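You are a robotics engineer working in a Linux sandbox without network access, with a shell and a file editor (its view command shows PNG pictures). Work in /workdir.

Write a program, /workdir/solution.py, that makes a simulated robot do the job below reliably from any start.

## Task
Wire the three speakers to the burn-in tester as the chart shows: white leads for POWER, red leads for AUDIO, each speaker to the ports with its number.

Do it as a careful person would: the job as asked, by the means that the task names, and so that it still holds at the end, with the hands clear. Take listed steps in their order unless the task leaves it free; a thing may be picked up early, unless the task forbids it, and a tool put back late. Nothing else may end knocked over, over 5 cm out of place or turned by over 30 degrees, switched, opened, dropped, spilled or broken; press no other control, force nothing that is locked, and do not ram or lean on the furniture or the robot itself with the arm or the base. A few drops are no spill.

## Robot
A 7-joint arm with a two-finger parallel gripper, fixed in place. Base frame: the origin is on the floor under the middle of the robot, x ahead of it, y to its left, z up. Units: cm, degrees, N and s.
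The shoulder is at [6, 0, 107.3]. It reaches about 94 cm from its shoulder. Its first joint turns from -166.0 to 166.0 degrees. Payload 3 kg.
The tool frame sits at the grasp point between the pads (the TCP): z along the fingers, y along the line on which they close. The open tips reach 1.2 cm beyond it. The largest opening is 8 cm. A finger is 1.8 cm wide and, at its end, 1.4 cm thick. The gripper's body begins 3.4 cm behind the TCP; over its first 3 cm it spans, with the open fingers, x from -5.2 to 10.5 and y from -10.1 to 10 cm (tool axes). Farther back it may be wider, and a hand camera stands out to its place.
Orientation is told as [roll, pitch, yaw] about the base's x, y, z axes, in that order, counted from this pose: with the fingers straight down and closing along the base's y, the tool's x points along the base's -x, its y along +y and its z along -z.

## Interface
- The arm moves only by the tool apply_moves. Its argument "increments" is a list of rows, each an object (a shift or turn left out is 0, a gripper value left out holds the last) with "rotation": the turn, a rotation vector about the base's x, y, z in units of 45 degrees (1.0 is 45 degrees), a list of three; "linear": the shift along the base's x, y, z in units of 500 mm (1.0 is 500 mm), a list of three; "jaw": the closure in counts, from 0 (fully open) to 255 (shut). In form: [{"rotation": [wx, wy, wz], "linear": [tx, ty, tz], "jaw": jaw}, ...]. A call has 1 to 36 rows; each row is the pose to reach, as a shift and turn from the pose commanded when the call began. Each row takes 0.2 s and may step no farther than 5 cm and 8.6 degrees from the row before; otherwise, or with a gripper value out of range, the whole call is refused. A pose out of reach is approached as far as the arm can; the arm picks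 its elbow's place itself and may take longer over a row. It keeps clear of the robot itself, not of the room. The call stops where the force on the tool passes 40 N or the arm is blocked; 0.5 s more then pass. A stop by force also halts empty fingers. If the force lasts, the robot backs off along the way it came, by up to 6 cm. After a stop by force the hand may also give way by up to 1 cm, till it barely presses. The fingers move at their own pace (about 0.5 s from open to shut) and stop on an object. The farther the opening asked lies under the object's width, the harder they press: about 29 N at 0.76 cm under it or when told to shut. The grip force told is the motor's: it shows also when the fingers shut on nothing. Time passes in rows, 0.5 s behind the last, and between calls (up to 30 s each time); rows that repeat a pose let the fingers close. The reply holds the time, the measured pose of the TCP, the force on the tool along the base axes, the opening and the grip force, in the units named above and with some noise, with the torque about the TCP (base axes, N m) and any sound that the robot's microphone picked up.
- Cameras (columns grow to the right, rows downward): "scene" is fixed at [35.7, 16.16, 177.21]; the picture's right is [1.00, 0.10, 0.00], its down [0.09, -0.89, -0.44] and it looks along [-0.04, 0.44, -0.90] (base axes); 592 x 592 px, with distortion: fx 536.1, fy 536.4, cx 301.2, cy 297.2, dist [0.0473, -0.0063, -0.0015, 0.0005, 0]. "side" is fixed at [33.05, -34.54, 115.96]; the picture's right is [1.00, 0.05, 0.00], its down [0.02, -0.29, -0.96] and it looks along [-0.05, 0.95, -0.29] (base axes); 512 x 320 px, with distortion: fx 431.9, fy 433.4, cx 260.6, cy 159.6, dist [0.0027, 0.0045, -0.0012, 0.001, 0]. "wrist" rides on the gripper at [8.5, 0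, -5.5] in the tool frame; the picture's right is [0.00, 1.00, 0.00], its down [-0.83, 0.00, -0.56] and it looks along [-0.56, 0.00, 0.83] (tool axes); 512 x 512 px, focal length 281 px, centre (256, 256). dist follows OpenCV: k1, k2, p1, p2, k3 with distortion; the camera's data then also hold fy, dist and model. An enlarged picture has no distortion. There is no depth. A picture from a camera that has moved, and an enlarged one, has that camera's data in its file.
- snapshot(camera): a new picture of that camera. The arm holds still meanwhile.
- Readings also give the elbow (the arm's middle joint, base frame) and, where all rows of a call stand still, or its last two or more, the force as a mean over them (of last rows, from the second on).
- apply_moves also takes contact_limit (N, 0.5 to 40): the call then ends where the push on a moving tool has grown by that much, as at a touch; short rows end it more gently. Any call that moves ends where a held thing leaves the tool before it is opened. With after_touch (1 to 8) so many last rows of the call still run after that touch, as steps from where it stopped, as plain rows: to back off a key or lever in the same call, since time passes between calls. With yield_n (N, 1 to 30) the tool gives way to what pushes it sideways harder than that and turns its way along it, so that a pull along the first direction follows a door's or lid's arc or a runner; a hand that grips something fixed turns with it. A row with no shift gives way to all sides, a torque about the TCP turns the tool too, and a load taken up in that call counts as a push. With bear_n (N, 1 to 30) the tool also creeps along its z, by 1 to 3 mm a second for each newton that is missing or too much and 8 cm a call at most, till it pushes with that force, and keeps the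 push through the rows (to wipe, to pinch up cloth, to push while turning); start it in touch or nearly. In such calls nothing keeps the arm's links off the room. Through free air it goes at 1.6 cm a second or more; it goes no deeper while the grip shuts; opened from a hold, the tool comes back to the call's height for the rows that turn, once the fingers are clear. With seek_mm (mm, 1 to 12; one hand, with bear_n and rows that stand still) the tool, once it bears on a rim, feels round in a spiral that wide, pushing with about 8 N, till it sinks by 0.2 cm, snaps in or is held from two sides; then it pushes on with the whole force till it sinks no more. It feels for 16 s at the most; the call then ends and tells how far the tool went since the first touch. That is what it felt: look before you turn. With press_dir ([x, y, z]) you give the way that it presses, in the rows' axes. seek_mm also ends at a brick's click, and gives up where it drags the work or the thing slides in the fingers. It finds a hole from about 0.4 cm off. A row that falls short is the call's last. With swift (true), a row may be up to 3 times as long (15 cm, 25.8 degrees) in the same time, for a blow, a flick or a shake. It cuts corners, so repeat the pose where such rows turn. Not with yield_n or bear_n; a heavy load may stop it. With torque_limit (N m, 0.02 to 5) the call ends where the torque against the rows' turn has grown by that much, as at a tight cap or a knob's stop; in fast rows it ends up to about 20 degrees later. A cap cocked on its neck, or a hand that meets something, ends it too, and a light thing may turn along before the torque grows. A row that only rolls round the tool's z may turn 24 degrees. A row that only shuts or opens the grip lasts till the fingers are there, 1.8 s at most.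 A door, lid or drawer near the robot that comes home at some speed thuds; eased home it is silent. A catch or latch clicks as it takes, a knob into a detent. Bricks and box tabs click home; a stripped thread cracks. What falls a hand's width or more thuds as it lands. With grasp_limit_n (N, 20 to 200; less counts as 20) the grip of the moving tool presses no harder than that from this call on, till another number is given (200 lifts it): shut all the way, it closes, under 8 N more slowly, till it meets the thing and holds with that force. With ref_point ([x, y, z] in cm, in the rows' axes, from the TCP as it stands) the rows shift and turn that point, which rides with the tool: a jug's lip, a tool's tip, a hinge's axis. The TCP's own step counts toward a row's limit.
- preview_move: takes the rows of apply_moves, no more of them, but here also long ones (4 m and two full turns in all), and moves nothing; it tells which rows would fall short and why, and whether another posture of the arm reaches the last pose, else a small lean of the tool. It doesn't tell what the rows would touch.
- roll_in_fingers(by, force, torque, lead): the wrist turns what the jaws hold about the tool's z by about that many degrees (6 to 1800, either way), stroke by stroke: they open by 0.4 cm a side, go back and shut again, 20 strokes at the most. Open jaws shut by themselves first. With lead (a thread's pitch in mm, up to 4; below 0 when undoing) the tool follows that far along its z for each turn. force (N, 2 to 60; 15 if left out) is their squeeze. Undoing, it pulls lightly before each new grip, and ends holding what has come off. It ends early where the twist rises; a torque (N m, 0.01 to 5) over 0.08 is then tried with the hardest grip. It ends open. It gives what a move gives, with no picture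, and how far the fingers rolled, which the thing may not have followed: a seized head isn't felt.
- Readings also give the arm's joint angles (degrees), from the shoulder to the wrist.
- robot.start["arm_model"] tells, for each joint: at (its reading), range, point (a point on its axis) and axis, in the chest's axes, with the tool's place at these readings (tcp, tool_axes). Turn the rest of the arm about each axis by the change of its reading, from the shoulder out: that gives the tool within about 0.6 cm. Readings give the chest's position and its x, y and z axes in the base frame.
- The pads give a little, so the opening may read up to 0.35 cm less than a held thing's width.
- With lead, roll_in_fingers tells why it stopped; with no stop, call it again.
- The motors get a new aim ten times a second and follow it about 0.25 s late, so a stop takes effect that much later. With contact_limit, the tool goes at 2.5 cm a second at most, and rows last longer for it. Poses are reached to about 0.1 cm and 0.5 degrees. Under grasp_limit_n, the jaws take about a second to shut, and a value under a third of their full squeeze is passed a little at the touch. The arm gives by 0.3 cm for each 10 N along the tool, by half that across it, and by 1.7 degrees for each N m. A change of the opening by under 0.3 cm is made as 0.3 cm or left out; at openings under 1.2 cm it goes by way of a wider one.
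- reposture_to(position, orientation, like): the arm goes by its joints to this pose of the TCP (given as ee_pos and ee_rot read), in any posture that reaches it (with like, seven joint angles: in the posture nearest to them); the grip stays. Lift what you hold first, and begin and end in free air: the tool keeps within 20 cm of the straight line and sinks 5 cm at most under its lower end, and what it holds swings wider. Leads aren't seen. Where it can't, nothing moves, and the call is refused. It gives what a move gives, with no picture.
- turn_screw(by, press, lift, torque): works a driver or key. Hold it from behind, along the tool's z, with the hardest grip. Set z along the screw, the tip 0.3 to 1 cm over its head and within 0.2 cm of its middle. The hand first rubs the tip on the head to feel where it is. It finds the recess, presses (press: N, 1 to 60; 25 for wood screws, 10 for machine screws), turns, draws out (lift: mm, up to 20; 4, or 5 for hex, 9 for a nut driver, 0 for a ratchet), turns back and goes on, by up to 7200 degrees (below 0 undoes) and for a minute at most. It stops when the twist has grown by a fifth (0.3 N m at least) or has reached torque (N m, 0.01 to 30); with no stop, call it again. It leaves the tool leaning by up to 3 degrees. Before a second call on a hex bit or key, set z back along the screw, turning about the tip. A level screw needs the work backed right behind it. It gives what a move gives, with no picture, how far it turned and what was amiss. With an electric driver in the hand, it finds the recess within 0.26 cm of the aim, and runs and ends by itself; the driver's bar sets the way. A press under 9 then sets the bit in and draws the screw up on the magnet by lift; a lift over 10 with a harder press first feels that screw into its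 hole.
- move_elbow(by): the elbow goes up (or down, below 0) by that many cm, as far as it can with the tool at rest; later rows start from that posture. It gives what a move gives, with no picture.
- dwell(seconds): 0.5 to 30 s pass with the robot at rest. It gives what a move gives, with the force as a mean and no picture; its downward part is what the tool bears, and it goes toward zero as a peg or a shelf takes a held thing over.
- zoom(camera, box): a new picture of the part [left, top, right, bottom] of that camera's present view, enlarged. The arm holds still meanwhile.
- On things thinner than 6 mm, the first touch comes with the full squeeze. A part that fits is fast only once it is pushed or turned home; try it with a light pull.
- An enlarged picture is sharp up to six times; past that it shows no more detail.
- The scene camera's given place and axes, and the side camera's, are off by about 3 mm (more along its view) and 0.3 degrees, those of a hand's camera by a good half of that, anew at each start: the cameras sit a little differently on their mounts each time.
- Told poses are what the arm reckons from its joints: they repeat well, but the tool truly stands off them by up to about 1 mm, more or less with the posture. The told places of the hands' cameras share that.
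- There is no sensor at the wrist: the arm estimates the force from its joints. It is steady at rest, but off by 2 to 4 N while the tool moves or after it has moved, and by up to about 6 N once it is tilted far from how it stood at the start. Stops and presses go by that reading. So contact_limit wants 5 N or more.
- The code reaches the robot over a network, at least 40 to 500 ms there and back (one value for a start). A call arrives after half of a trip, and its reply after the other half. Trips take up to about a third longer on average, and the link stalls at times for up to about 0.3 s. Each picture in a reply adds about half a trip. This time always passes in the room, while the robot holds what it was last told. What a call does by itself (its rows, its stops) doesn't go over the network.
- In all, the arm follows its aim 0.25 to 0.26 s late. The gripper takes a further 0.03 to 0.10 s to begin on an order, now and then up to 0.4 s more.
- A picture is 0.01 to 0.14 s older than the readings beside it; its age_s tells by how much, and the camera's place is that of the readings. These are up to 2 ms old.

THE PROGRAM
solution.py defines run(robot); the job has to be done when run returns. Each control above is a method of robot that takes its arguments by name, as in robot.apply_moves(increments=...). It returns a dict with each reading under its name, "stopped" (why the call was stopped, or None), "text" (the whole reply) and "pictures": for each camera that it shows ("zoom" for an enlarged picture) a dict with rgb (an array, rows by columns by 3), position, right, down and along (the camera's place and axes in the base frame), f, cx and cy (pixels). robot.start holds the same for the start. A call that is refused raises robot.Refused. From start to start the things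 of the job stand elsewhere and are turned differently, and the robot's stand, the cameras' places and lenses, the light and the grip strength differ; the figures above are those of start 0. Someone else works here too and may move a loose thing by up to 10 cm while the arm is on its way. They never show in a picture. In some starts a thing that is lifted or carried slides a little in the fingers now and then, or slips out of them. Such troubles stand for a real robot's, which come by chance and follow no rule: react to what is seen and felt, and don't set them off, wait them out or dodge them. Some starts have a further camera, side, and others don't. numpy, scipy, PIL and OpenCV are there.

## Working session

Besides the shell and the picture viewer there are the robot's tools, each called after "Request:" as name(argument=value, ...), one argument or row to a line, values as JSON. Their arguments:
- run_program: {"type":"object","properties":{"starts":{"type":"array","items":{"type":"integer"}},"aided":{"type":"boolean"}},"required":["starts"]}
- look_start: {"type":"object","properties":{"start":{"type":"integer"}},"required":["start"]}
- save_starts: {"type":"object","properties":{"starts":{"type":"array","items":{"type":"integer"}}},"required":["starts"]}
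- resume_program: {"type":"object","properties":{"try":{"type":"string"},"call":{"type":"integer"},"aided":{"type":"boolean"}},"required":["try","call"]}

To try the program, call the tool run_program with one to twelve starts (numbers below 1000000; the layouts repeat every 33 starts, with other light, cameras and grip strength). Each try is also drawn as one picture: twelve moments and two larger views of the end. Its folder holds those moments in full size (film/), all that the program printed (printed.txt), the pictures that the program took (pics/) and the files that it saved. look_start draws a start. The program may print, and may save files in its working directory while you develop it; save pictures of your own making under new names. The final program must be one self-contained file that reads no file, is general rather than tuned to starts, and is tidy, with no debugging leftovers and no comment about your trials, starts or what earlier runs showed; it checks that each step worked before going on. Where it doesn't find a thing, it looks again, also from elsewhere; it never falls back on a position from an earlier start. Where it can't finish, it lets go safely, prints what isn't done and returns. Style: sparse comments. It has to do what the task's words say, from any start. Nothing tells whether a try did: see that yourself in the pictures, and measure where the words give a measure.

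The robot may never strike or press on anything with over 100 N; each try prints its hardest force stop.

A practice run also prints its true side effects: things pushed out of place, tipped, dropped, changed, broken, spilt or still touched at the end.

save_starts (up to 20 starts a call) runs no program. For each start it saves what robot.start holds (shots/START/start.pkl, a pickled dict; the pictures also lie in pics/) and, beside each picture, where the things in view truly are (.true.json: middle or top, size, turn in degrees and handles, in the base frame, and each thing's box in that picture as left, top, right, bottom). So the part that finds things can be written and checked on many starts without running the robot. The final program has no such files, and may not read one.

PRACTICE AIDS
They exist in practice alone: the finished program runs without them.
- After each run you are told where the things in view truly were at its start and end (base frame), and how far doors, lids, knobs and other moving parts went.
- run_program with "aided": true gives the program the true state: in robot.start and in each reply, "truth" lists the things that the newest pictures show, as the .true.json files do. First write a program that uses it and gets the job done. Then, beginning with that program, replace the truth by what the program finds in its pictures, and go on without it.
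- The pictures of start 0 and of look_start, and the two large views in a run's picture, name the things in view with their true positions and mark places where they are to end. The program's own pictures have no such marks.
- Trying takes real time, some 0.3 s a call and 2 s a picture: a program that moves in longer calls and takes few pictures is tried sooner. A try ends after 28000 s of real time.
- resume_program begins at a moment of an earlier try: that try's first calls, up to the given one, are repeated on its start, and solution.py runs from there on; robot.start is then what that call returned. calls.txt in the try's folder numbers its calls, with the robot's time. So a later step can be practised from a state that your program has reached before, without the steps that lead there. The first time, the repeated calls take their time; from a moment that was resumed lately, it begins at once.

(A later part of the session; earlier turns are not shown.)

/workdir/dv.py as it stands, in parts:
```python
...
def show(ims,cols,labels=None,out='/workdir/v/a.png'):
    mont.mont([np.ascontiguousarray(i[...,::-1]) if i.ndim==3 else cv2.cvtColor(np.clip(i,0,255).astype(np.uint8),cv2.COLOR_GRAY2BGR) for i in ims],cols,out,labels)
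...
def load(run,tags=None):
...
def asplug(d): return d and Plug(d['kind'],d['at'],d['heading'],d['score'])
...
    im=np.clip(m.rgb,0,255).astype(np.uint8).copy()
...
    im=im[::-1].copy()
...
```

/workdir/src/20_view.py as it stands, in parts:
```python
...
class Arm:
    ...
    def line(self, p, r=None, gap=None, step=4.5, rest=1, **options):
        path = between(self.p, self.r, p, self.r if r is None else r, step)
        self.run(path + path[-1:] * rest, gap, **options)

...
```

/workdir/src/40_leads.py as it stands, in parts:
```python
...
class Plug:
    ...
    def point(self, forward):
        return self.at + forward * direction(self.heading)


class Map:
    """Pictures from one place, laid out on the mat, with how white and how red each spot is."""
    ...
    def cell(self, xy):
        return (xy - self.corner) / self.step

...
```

Request:
run_program(
  starts=[0,1,3,6],
  aided=true,
)

```text
start 0: the program crashed; ended at 424 s after 334 calls; force stops 0; side effects: none; picture: runs/013_start0/film.png
truly, at the start (base frame, cm): white power lead middle [31.3, 61.5, 74.2]; wide white plug middle [19.3, 70.8, 74.4], turned 53.0 degrees; slim white plug middle [43.2, 52.3, 74.4], turned -128.0 degrees; red audio lead middle [40.1, 48.9, 74.6]; red plug middle [38.4, 64.1, 74.6], turned -169.0 degrees; red plug middle [43.1, 33.7, 74.5], turned 12.0 degrees; white power lead middle [18.5, 58.0, 74.2]; wide white plug middle [9.8, 70.4, 74.4], turned 35.0 degrees; slim white plug middle [27.1, 45.7, 74.4], turned -145.0 degrees; red audio lead middle [44.5, 53.6, 74.2]; red plug middle [35.0, 65.8, 74.5], turned 38.0 degrees; red plug middle [53.9, 41.5, 74.5], turned -142.0 degrees; white power lead middle [29.4, 69.0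, 74.2]; wide white plug middle [19.6, 80.5, 74.4], turned 40.0 degrees; slim white plug middle [39.0, 57.5, 74.4], turned -140.0 degrees; red audio lead middle [43.8, 43.2, 74.4]
truly, at the end (base frame, cm): white power lead middle [23.7, 59.4, 76.1]; wide white plug middle [35.8, 67.6, 77.0], turned -46.0 degrees; slim white plug middle [15.5, 48.7, 72.5], turned 159.0 degrees; red audio lead middle [40.0, 50.8, 75.9]; red plug middle [44.1, 57.8, 74.6], turned 147.0 degrees; red plug middle [47.9, 55.7, 77.0], turned 135.0 degrees; white power lead middle [22.7, 59.5, 75.8]; wide white plug middle [32.5, 70.8, 77.0], turned -45.0 degrees; slim white plug middle [14.3, 49.7, 70.6], turned 135.0 degrees; red audio lead middle [43.2, 47.3, 75.5]; red plug middle [40.9, 57.5, 74.5], turned -12.0 degrees; red plug middle [51.2, 52.4, 76.9], turned -45.0 degrees; white power lead middle [27.8, 63.2, 77.2]; wide white plug middle [39.0, 64.4, 77.0], turned -46.0 degrees; slim white plug middle [25.8, 59.3, 74.4], turned 57.0 degrees; red audio lead middle [34.8, 51.5, 76.7]
Traceback (most recent call last):
  File "solution.py", line 1113, in run
    _W[0]=Wiring(robot); _W[0].work()
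                         ~~~~~~~~~~^^
  File "solution.py", line 1065, in work
    shift = None if job else self.choose_shift(ends)
                             ~~~~~~~~~~~~~~~~~^^^^^^
  File "solution.py", line 945, in choose_shift
    for shift in shifts(self.survey, self.room, goodness, end, anchors, self.failures):
                 ~~~~~~^^^^^^^^^^^^^^^^^^^^^^^^^^^^^^^^^^^^^^^^^^^^^^^^^^^^^^^^^^^^^^^
  File "solution.py", line 803, in shifts
    at = chain[held]
         ~~~~~^^^^^^
IndexError: index 26 is out of bounds for axis 0 with size 26

start 1: the program crashed; ended at 181 s after 150 calls; force stops 0; side effects: none; picture: runs/013_start1/film.png
truly, at the start (base frame, cm): white power lead middle [13.6, 53.0, 74.2]; wide white plug middle [4.0, 64.8, 74.4], turned 39.0 degrees; slim white plug middle [23.0, 41.3, 74.4], turned -141.0 degrees; red audio lead middle [54.2, 26.9, 74.7]; red plug middle [42.7, 36.9, 74.5], turned 51.0 degrees; red plug middle [64.5, 15.5, 74.5], turned -139.0 degrees; white power lead middle [18.1, 55.5, 74.2]; wide white plug middle [7.4, 66.1, 74.4], turned 45.0 degrees; slim white plug middle [28.7, 44.8, 74.4], turned -135.0 degrees; red audio lead middle [44.3, 40.8, 74.3]; red plug middle [32.6, 50.8, 74.5], turned 53.0 degrees; red plug middle [54.7, 29.4, 74.5], turned -143.0 degrees; white power lead middle [30.0, 63.0, 74.2]; wide white plug middle [21.9, 75.8, 74.4], turned 32.0 degrees; slim white plug middle [38.0, 50.3, 74.4], turned -148.0 degrees; red audio lead middle [58.0, 30.4, 74.7]
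truly, at the end (base frame, cm): white power lead middle [25.1, 51.2, 75.0]; wide white plug middle [32.5, 63.7, 76.9], turned -44.0 degrees; slim white plug middle [24.7, 37.2, 74.4], turned -161.0 degrees; red audio lead middle [41.4, 35.6, 74.9]; red plug middle [48.0, 48.7, 77.0], turned -44.0 degrees; red plug middle [39.1, 20.6, 74.4], turned 177.0 degrees; white power lead middle [30.7, 47.1, 75.1]; wide white plug middle [35.8, 60.5, 76.9], turned -44.0 degrees; slim white plug middle [31.1, 32.3, 74.4], turned -170.0 degrees; red audio lead middle [44.2, 40.7, 74.2]; red plug middle [32.5, 50.6, 74.5], turned 53.0 degrees; red plug middle [54.5, 29.3, 74.5], turned -143.0 degrees; white power lead middle [30.0, 63.0, 74.2]; wide white plug middle [21.9, 75.8, 74.4], turned 32.0 degrees; slim white plug middle [38.0, 50.3, 74.4], turned -148.0 degrees; red audio lead middle [45.1, 41.6, 75.2]
Traceback (most recent call last):
  File "solution.py", line 1113, in run
    _W[0]=Wiring(robot); _W[0].work()
                         ~~~~~~~~~~^^
  File "solution.py", line 1065, in work
    shift = None if job else self.choose_shift(ends)
                             ~~~~~~~~~~~~~~~~~^^^^^^
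  File "solution.py", line 945, in choose_shift
    for shift in shifts(self.survey, self.room, goodness, end, anchors, self.failures):
                 ~~~~~~^^^^^^^^^^^^^^^^^^^^^^^^^^^^^^^^^^^^^^^^^^^^^^^^^^^^^^^^^^^^^^^
  File "solution.py", line 803, in shifts
    at = chain[held]
         ~~~~~^^^^^^
IndexError: index 26 is out of bounds for axis 0 with size 26

start 3: the program crashed; ended at 320 s after 194 calls; force stops 0; side effects: none; picture: runs/013_start3/film.png
truly, at the start (base frame, cm): white power lead middle [51.7, 37.9, 74.2]; wide white plug middle [51.6, 53.1, 74.4], turned 0.0 degrees; slim white plug middle [51.8, 22.9, 74.4], turned -180.0 degrees; red audio lead middle [55.5, -1.8, 74.2]; red plug middle [55.6, 13.6, 74.5], turned -1.0 degrees; red plug middle [55.3, -17.2, 74.5], turned 179.0 degrees; white power lead middle [68.7, 36.2, 74.4]; wide white plug middle [65.4, 50.9, 74.4], turned 11.0 degrees; slim white plug middle [71.6, 21.4, 74.4], turned -171.0 degrees; red audio lead middle [59.8, 10.8, 74.2]; red plug middle [59.2, 26.2, 74.5], turned 2.0 degrees; red plug middle [60.2, -4.6, 74.5], turned -178.0 degrees; white power lead middle [70.0, 30.0, 74.2]; wide white plug middle [73.1, 44.8, 74.4], turned -12.0 degrees; slim white plug middle [67.0, 15.3, 74.4], turned 168.0 degrees; red audio lead middle [61.9, -2.2, 74.2]
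truly, at the end (base frame, cm): white power lead middle [60.1, 25.9, 75.2]; wide white plug middle [73.1, 32.1, 77.0], turned -90.0 degrees; slim white plug middle [48.1, 17.0, 74.4], turned 125.0 degrees; red audio lead middle [60.1, 9.4, 75.1]; red plug middle [73.3, 15.1, 76.9], turned -90.0 degrees; red plug middle [52.9, -2.9, 74.5], turned 172.0 degrees; white power lead middle [65.3, 24.1, 75.7]; wide white plug middle [73.1, 22.9, 77.0], turned -90.0 degrees; slim white plug middle [71.7, 18.7, 74.6], turned 42.0 degrees; red audio lead middle [61.2, 3.9, 75.2]; red plug middle [73.3, 10.5, 77.0], turned -90.0 degrees; red plug middle [56.9, -9.5, 74.6], turned -175.0 degrees; white power lead middle [70.0, 30.0, 74.2]; wide white plug middle [73.1, 44.8, 74.4], turned -12.0 degrees; slim white plug middle [67.0, 15.3, 74.4], turned 168.0 degrees; red audio lead middle [61.0, 1.4, 75.3]
Traceback (most recent call last):
  File "solution.py", line 1113, in run
    _W[0]=Wiring(robot); _W[0].work()
                         ~~~~~~~~~~^^
  File "solution.py", line 1065, in work
    shift = None if job else self.choose_shift(ends)
                             ~~~~~~~~~~~~~~~~~^^^^^^
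  File "solution.py", line 945, in choose_shift
    for shift in shifts(self.survey, self.room, goodness, end, anchors, self.failures):
                 ~~~~~~^^^^^^^^^^^^^^^^^^^^^^^^^^^^^^^^^^^^^^^^^^^^^^^^^^^^^^^^^^^^^^^
  File "solution.py", line 803, in shifts
    at = chain[held]
         ~~~~~^^^^^^
IndexError: index 26 is out of bounds for axis 0 with size 26

start 6: the program crashed; ended at 354 s after 292 calls; force stops 0; side effects: none; picture: runs/013_start6/film.png
truly, at the start (base frame, cm): white power lead middle [41.6, 23.3, 74.2]; wide white plug middle [41.6, 38.4, 74.4], turned 0.0 degrees; slim white plug middle [41.7, 8.2, 74.4], turned -180.0 degrees; red audio lead middle [49.0, -19.1, 74.2]; red plug middle [46.1, -3.9, 74.5], turned 11.0 degrees; red plug middle [51.8, -34.2, 74.5], turned -169.0 degrees; white power lead middle [55.4, 18.2, 74.4]; wide white plug middle [46.0, 29.8, 74.5], turned 47.0 degrees; slim white plug middle [62.0, 4.8, 74.4], turned -160.0 degrees; red audio lead middle [58.5, -4.4, 74.4]; red plug middle [62.7, 10.2, 74.6], turned -26.0 degrees; red plug middle [57.8, -19.7, 74.5], turned -176.0 degrees; white power lead middle [55.0, 26.9, 74.2]; wide white plug middle [58.0, 41.8, 74.4], turned -11.0 degrees; slim white plug middle [52.4, 12.2, 74.4], turned 171.0 degrees; red audio lead middle [53.1, -11.4, 74.2]
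truly, at the end (base frame, cm): white power lead middle [50.7, 15.1, 75.7]; wide white plug middle [63.1, 22.1, 77.0], turned -90.0 degrees; slim white plug middle [39.8, 4.9, 74.4], turned 131.0 degrees; red audio lead middle [57.2, 14.0, 79.3]; red plug middle [63.3, 5.1, 77.0], turned -91.0 degrees; red plug middle [63.3, 18.3, 83.8], turned -90.0 degrees; white power lead middle [55.1, 12.3, 75.7]; wide white plug middle [63.0, 12.9, 77.0], turned -90.0 degrees; slim white plug middle [62.0, 4.9, 74.8], turned -123.0 degrees; red audio lead middle [55.0, 0.1, 75.3]; red plug middle [62.2, 8.8, 74.6], turned -68.0 degrees; red plug middle [63.3, -4.1, 77.0], turned -90.0 degrees; white power lead middle [53.8, 19.0, 76.3]; wide white plug middle [63.1, 17.5, 77.0], turned -90.0 degrees; slim white plug middle [52.0, 9.8, 74.4], turned -5.0 degrees; red audio lead middle [55.6, 5.7, 80.4]
Traceback (most recent call last):
  File "solution.py", line 1113, in run
    _W[0]=Wiring(robot); _W[0].work()
                         ~~~~~~~~~~^^
  File "solution.py", line 1065, in work
    shift = None if job else self.choose_shift(ends)
                             ~~~~~~~~~~~~~~~~~^^^^^^
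  File "solution.py", line 945, in choose_shift
    for shift in shifts(self.survey, self.room, goodness, end, anchors, self.failures):
                 ~~~~~~^^^^^^^^^^^^^^^^^^^^^^^^^^^^^^^^^^^^^^^^^^^^^^^^^^^^^^^^^^^^^^^
  File "solution.py", line 803, in shifts
    at = chain[held]
         ~~~~~^^^^^^
IndexError: index 26 is out of bounds for axis 0 with size 26
```

```bash
cd /workdir && cat > lg.sh <<'E'
#!/bin/sh
# compact log: drops job lines and all but the last push line of a run of pushes
awk '/ job /{next} / push /{last=$0; n++; next} {if(n){print "   (" n ") " last; n=0}; print}' runs/$1/log.txt | cut -c1-${2:-210}
E
chmod +x lg.sh; ./lg.sh 013_start6
```

```text
0 t13 calibrated [-0.01 -0.05 -0.03] 4.26 [0.11 0.87 0.14] -0.19 0.27
1 t16 survey w@[-33.  -6.]:24 s@[ -3. -12.]:24 w@[-30. -23.]:24 s@[  1. -23.]:24 w@[-21. -19.]:22 s@[ 4. -2.]:22 r@[-1. -2.]:25 r@[  5. -13.]:24 r@[ 13. -18.]:24 r@[ 43. -12.]:24 r@[36. -9.]:24 r@[28. -6.]:25
11 t25 close (array([-0.7 , -0.16]), 1)
12 t32 gripped red [  6.22 -13.22   1.41] 0.86
13 t36 held red tester
14 t38 hole [-0.16  0.    0.04] 0.94
   (14) 28 t54 push [ 0.06  1.63 -0.02] [  0.23 -12.2    0.6 ] 0.86 True None
29 t55 pushed red tester 4 True
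30 t62 survey w@[-33.  -6.]:24 w@[-29. -23.]:24 s@[ -3. -12.]:24 s@[  1. -23.]:24 w@[-21. -19.]:22 s@[ 4. -2.]:22 r@[-1. -2.]:24 r4@[ 28. -13.]:30 r@[ 13. -18.]:24 r@[ 43. -12.]:24 r@[28. -6.]:24
38 t70 close (array([-0.53, -0.17]), 1)
39 t78 gripped red [ 14.17 -18.1    1.42] 0.84
40 t82 held red tester
41 t84 hole [-0.12  0.    0.04] 0.84
   (12) 53 t98 push [-0.04  1.38 -0.01] [ -0.37 -11.3    1.5 ] 0.84 True None
54 t99 pushed red tester 3 True
55 t106 survey w@[-33.  -7.]:24 w@[-29. -23.]:23 s@[ -3. -12.]:24 s@[  1. -23.]:23 w@[-21. -19.]:16 s@[ 4. -2.]:16 r4@[ 28. -13.]:30 r@[-1. -2.]:19 r3@[ 22. -20.]:19 r@[28. -6.]:19
61 t116 close (array([-0.22,  0.03]), 0)
62 t122 gripped wide [-28.27 -23.03   1.4 ] 1.52
63 t127 held wide tester
64 t128 hole [-0.04  0.   -0.02] 0.95
   (9) 73 t140 push [0.01 0.79 0.05] [  2.23 -11.19   1.4 ] 1.52 True None
74 t141 pushed wide tester 0 True
75 t147 survey w@[-33.  -6.]:15 s@[ -3. -12.]:15 w@[-21. -18.]:18 s0@[  2. -24.]:15 s@[ 4. -2.]:18 r4@[ 28. -13.]:30 r@[-1. -2.]:16 r3@[ 22. -20.]:16 r@[29. -6.]:16
80 t154 close (array([-0.28, -0.01]), 1)
81 t162 gripped wide [-31.77  -6.84   1.35] 1.52
82 t166 held wide tester
83 t168 hole [-0.04  0.    0.  ] 0.95
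   (8) 91 t178 push [ 0.02  0.68 -0.02] [  2.33 -11.69  -1.8 ] 1.52 True None
92 t179 pushed wide tester 1 True
93 t186 survey s1@[ -1. -12.]:18 w@[-21. -19.]:0 s0@[  2. -24.]:12 r@[-1. -2.]:17 r4@[ 28. -13.]:30 r3@[ 22. -20.]:17 r@[29. -6.]:17
96 t194 close (array([ 0.21, -0.11]), -1)
97 t201 gripped red [27.39 -6.69  1.4 ] 0.86
98 t205 held red tester
99 t207 hole [-0.14  0.    0.04] 0.93
   (14) 113 t223 push [0.03 1.43 0.07] [ -1.15 -15.9   -1.  ] 0.86 True None
114 t224 pushed red tester 5 True
115 t231 survey s1@[ -1. -12.]:20 s0@[  2. -24.]:10 w@[-21. -19.]:10 s@[ 5. -3.]:10
117 t238 close (array([-0.28, -0.19]), 1)
118 t245 gripped wide [-19.8  -18.56   1.35] 1.52
119 t250 held wide tester
120 t251 hole [-0.04  0.   -0.02] 0.97
   (8) 128 t262 push [0.05 0.68 0.03] [ 3.23 -9.49  5.1 ] 1.52 True None
129 t263 pushed wide tester 2 True
130 t269 survey s1@[ -1. -12.]:20 s0@[  4. -25.]:2 ?2@:0 r5@[ 1. -2.]:6 r3@[ 22. -20.]:30 r4@[ 28. -13.]:17
135 t277 close (array([0.26, 0.01]), 0)
136 t284 gripped red [ 27.23 -13.42   1.34] 0.88
137 t287 held red speaker
138 t288 hole [-0.12  0.    0.04] 0.97
   (14) 152 t305 push [-0.    1.45 -0.08] [ -3.25 -18.31  -0.4 ] 0.88 True None
153 t306 pushed red speaker 4 True
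154 t312 survey s2@[  4. -25.]:0 s1@[ -1. -12.]:20 s0@[ 5. -3.]:0 r5@[ 1. -2.]:5 r3@[ 22. -20.]:30
158 t319 close (array([ 0.11, -0.12]), 1)
159 t326 gripped red [ 21.09 -20.4    1.33] 0.88
160 t330 held red speaker
161 t332 hole [-0.14  0.    0.04] 0.97
   (12) 173 t346 push [ 0.02  1.3  -0.03] [  2.83 -11.39  -0.7 ] 0.88 True None
174 t347 pushed red speaker 3 True
175 t353 survey s2@[  4. -25.]:0 s1@[ -1. -12.]:18 ?0@:0 r5@[ 0. -2.]:12
```

```bash
cd /workdir && cat >> dv.py <<'E'
def surveys(run):
    for e in load(run,['survey']):
        yield e, Map(e['a'][2],(-42,50),(-29,10),0.08,e['mat_edge'])
def drawmap(m,ends,scale=0.7):
    im=np.clip(m.rgb,0,255).astype(np.uint8).copy()
    for d in ends:
        d=d if isinstance(d,dict) else dict(vars(d),plug=d.plug and vars(d.plug))
        col=(0,255,0) if d['margin']>4 else (255,255,0)
        cv2.polylines(im,[(m.cell(np.array(d['cable']))).astype(np.int32)],False,col,1)
        if d['plug']:
            p=asplug(d['plug']); c=m.cell(p.at).astype(int); t=m.cell(p.point(2.5)).astype(int)
            cv2.line(im,tuple(map(int,c)),tuple(map(int,t)),(0,0,0),2)
    im=im[::-1].copy()
    for d in ends:
        d=d if isinstance(d,dict) else dict(vars(d),plug=d.plug and vars(d.plug))
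        if d['plug']:
            c=m.cell(d['plug']['at']).astype(int); cv2.putText(im,'%s%s:%.0f'%(d['plug']['kind'][0],'' if d['port'] is None else d['port'],d['margin']),(int(c[0])+10,int(im.shape[0]-c[1])-10),0,0.6,(255,255,0),2)
    return cv2.resize(im,None,fx=scale,fy=scale,interpolation=cv2.INTER_AREA)
E
cat > sv.py <<'E'
from dv import *
# sv.py run first last [scale] : survey maps
run=sys.argv[1]; L=load(run,['survey']); sel=eval('list(range(len(L)))[%s]'%sys.argv[2]); sc=float(sys.argv[3]) if len(sys.argv)>3 else 0.6
ims=[drawmap(Map(L[i]['a'][2],(-42,50),(-29,10),0.08,L[i]['mat_edge']),L[i]['a'][1],sc) for i in sel]
show(ims,2,['%d n%d'%(i,L[i]['n']) for i in sel])
E
python3 sv.py 013_start6 0:12
```

```text
(no output)
```

View /workdir/v/a.png

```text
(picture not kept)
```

```bash
cd /workdir; for s in 0 1 3; do echo == $s; ./lg.sh 013_start$s 170 | grep -v -e ' held ' -e ' close ' -e ' survey ' -e ' hole '; done
```

```text
== 0
0 t11 calibrated [ 0.05  0.01 -0.21] 1.48 [0.3  0.06 0.09] -0.11 0.30
12 t29 gripped red [  0.69 -15.71   1.43] 0.90
   (19) 33 t55 push [-0.08  1.82 -0.15] [ -0.19 -28.22   4.2 ] 0.90 False None
34 t56 pushed red tester 4 False
35 t58 trouble the plug did not snap in None
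47 t80 gripped red [ 21.88 -14.6    1.43] 0.90
   (13) 62 t99 push [-0.05  1.53 -0.02] [-1.5  -9.34  1.8 ] 0.90 True None
63 t100 pushed red tester 3 True
72 t120 gripped wide [-27.79 -18.23   1.46] 1.50
   (8) 82 t136 push [-0.06  0.76  0.02] [-0.37 -9.48  1.9 ] 1.50 True None
83 t137 pushed wide tester 0 True
91 t143 shift {'cost': np.float64(0.49748551561314625), 'at': array([-22.64, -10.93]), 'heading': np.float64(93.496895415023), 'lean': 0, 'gap': 3.0, 'goal': array([-25.2
92 t158 gripped cable [-22.65 -10.95   1.16] 1.54
101 t179 gripped wide [-23.91 -13.99   1.43] 1.50
   (8) 111 t196 push [-0.04  0.76 -0.01] [ 0.62 -9.33  0.6 ] 1.50 True None
112 t197 pushed wide tester 1 True
118 t203 shift {'cost': np.float64(3.0251008542624005), 'at': array([ 20.76, -19.64]), 'heading': np.float64(-123.61817221086173), 'lean': 0, 'gap': 2.44, 'goal': array([
119 t220 gripped cable [ 20.73 -19.69   1.17] 0.86
127 t242 gripped red [ 28.06 -20.83   1.45] 0.86
   (16) 145 t266 push [-0.02  1.89  0.02] [ -1.13 -12.95   2.1 ] 0.90 True None
146 t267 pushed red tester 4 True
151 t274 shift {'cost': np.float64(3.435788508387609), 'at': array([22.39, -6.81]), 'heading': np.float64(-99.18048806481556), 'lean': 0, 'gap': 2.44, 'goal': array([ 30.
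152 t289 gripped cable [22.4  -6.81  1.17] 0.90
158 t312 gripped red [ 30.29 -17.02   1.43] 0.86
   (16) 176 t335 push [-0.04  1.77  0.01] [ -1.17 -18.96   2.5 ] 0.90 True None
177 t336 pushed red tester 5 True
180 t342 shift {'cost': np.float64(4.673524436743068), 'at': array([-25.43,  -4.59]), 'heading': np.float64(86.00139810668736), 'lean': 15, 'gap': 1.7999999999999998, 'go
181 t356 gripped cable [-25.43  -4.63   1.34] 0.32
185 t377 gripped wide [-30.78 -10.91   1.45] 1.50
   (8) 195 t393 push [-0.03  0.84 -0.02] [ 0.05 -9.33  1.3 ] 1.50 True None
196 t394 pushed wide tester 2 True
201 t400 shift {'cost': np.float64(1.28), 'at': array([-0.6 , -8.08]), 'heading': np.float64(-31.79231033828367), 'lean': 15, 'gap': 2.5999999999999996, 'goal': array([-1
202 t416 gripped cable [-0.53 -8.08  1.36] 1.18
== 1
0 t12 calibrated [0.06 0.06 0.05] 5.38 [-0.49  0.36  0.19] -0.15 0.25
12 t31 gripped red [ 14.32 -13.07   1.43] 0.85
   (15) 29 t55 push [-0.02  1.58 -0.05] [  1.16 -16.69   1.7 ] 0.85 True None
30 t56 pushed red tester 4 True
40 t78 gripped wide [-31.38 -17.64   1.44] 1.52
   (8) 50 t95 push [-0.02  0.77  0.01] [ 1.57 -7.92  1.7 ] 1.52 True None
51 t96 pushed wide tester 1 True
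60 t116 gripped wide [-32.81 -21.14   1.43] 1.52
   (7) 69 t131 push [ 0.01  0.72 -0.  ] [ 0.93 -7.56  0.  ] 1.52 True None
70 t132 pushed wide tester 0 True
78 t152 gripped red [ 34.46 -18.72   1.45] 0.85
   (11) 91 t173 push [-0.    1.38  0.09] [-1.61 -6.86  2.6 ] 0.85 True None
92 t174 pushed red tester 3 True
== 3
0 t18 calibrated [-0.   -0.07 -0.02] 4.72 [0.56 0.   0.05] 0.22 0.14
12 t43 gripped red [ -6.02 -15.3    1.41] 0.86
   (14) 28 t75 push [ 0.02  1.38 -0.03] [  0.28 -17.5    0.  ] 0.86 True None
29 t76 pushed red tester 4 True
39 t105 gripped red [  7.02 -12.73   1.43] 0.86
   (14) 55 t137 push [-0.01  1.41 -0.02] [  1.68 -17.5   -0.2 ] 0.86 True None
56 t138 pushed red tester 5 True
64 t166 gripped red [  6.65 -18.9    1.44] 0.86
   (13) 79 t196 push [ 0.05  1.32 -0.05] [  2.38 -14.5   -0.2 ] 0.84 True None
80 t198 pushed red tester 3 True
86 t225 gripped wide [-33.11 -23.     1.4 ] 1.50
   (11) 99 t252 push [-0.02  0.93 -0.  ] [  3.78 -17.3    3.5 ] 1.50 True None
100 t253 pushed wide tester 0 True
105 t281 gripped wide [-31.02  -8.88   1.39] 1.50
   (10) 117 t307 push [-0.01  0.92 -0.01] [  2.68 -17.1    1.5 ] 1.50 True None
118 t309 pushed wide tester 2 True
```

```bash
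cd /workdir && python3 sv.py 013_start0 0:12
```

```text
(no output)
```

View /workdir/v/a.png

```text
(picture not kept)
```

```bash
cd /workdir && sed -n '14,35p;128,147p' runs/013_start0/log.txt | cut -c1-90; cat > t3.py <<'E'
from dv import *
ims=[];lab=[]
for s in (0,1,3,6):
    L=load('013_start%d'%s,['held','calibrated'])
    print(s,'shoulder',(L[1]['shoulder']-L[1]['origin'])@L[1]['axes'])
    for e in L[1:7]:
        ims.append(cv2.resize(e['a'][0].rgb,(300,300),interpolation=cv2.INTER_AREA)); lab.append('%d:%d'%(s,e['n']))
show(ims,6,lab)
E
python3 t3.py
```

```text
13 t33 held red tester
14 t35 hole [ 0.04  0.   -0.02] 0.93
15 t38 push [ 0.06 -0.04  0.02] [-0.07  0.21 -0.2 ] 0.86 False None
16 t39 push [-0.02  0.19  0.02] [0.49 0.36 0.  ] 0.86 False None
17 t40 push [-0.07  0.32  0.01] [ 0.21 -0.49  0.4 ] 0.86 False None
18 t41 push [-0.06  0.34  0.01] [-0.84 -1.84  0.1 ] 0.86 False None
19 t42 push [-0.05  0.47  0.03] [-0.68 -4.95  0.6 ] 0.86 False None
20 t43 push [-0.05  0.49  0.03] [-0.53 -6.65  1.1 ] 0.86 False None
21 t44 push [-0.04  0.8   0.06] [-0.97 -4.39  0.8 ] 0.86 False None
22 t45 push [-0.04  0.81  0.06] [-1.1  -5.52  1.3 ] 0.86 False None
23 t46 push [-0.05  0.88 -0.  ] [-0.44 -9.97  2.1 ] 0.86 False None
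24 t47 push [-0.05  0.92 -0.04] [ -0.35 -12.59   2.5 ] 0.86 False None
25 t48 push [-0.06  0.94 -0.08] [  0.38 -17.25   3.9 ] 0.86 False None
26 t49 push [-0.06  0.95 -0.08] [ -0.25 -19.16   3.2 ] 0.86 False None
27 t50 push [-0.06  1.07 -0.1 ] [ -0.09 -21.71   2.7 ] 0.90 False None
28 t51 push [-0.06  1.19 -0.13] [ -0.43 -23.48   3.2 ] 0.90 False None
29 t52 push [-0.04  1.31 -0.13] [ -0.21 -25.25   3.2 ] 0.90 False None
30 t52 push [-0.06  1.39 -0.15] [  0.08 -27.22   3.8 ] 0.90 False None
31 t54 push [-0.08  1.5  -0.16] [ -0.63 -26.38   2.1 ] 0.90 False None
32 t54 push [-0.08  1.74 -0.15] [ -0.28 -25.46   2.5 ] 0.90 False None
33 t55 push [-0.08  1.82 -0.15] [ -0.19 -28.22   4.2 ] 0.90 False None
34 t56 pushed red tester 4 False
127 t242 gripped red [ 28.06 -20.83   1.45] 0.86
128 t247 held red tester
129 t248 hole [0.02 0.   0.  ] 0.93
130 t252 push [-0.03 -0.02 -0.  ] [1.06 0.08 0.1 ] 0.86 False None
131 t253 push [0.05 0.08 0.02] [ 0.5  -0.07  0.2 ] 0.86 False None
132 t254 push [ 0.02  0.27 -0.  ] [ 0.43 -0.42  0.  ] 0.86 False None
133 t255 push [-0.01  0.39 -0.  ] [-1.69 -1.28 -0.6 ] 0.86 False None
134 t256 push [0.   0.58 0.01] [-1.54 -3.54 -0.3 ] 0.86 False None
135 t256 push [-0.01  0.64  0.01] [-0.61 -4.6   0.2 ] 0.86 False None
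136 t258 push [-0.01  0.86 -0.  ] [-1.6 -3.9  0.3] 0.86 False None
137 t258 push [-0.02  0.92  0.01] [-0.81 -5.94  0.6 ] 0.86 False None
138 t259 push [-0.02  0.94  0.01] [-0.59 -8.14  1.3 ] 0.86 False None
139 t260 push [-0.03  0.99  0.01] [  0.07 -11.74   1.6 ] 0.86 False None
140 t261 push [-0.03  1.05  0.03] [ -0.48 -14.43   2.  ] 0.86 False None
141 t262 push [-0.04  1.15 -0.01] [ -0.75 -18.25   2.8 ] 0.90 False None
142 t263 push [-0.04  1.17 -0.02] [ -1.29 -21.5    3.3 ] 0.90 False None
143 t264 push [-0.02  1.31 -0.05] [ -0.44 -21.64   3.2 ] 0.90 False None
144 t265 push [-0.05  1.44 -0.07] [ -0.66 -21.15   1.8 ] 0.90 False None
145 t266 push [-0.02  1.89  0.02] [ -1.13 -12.95   2.1 ] 0.90 True None
146 t267 pushed red tester 4 True
0 shoulder [ 18.65 -70.19  33.21]
1 shoulder [ 13.33 -65.31  33.09]
3 shoulder [ 18.88 -68.58  33.24]
6 shoulder [  9.12 -58.49  33.17]
```

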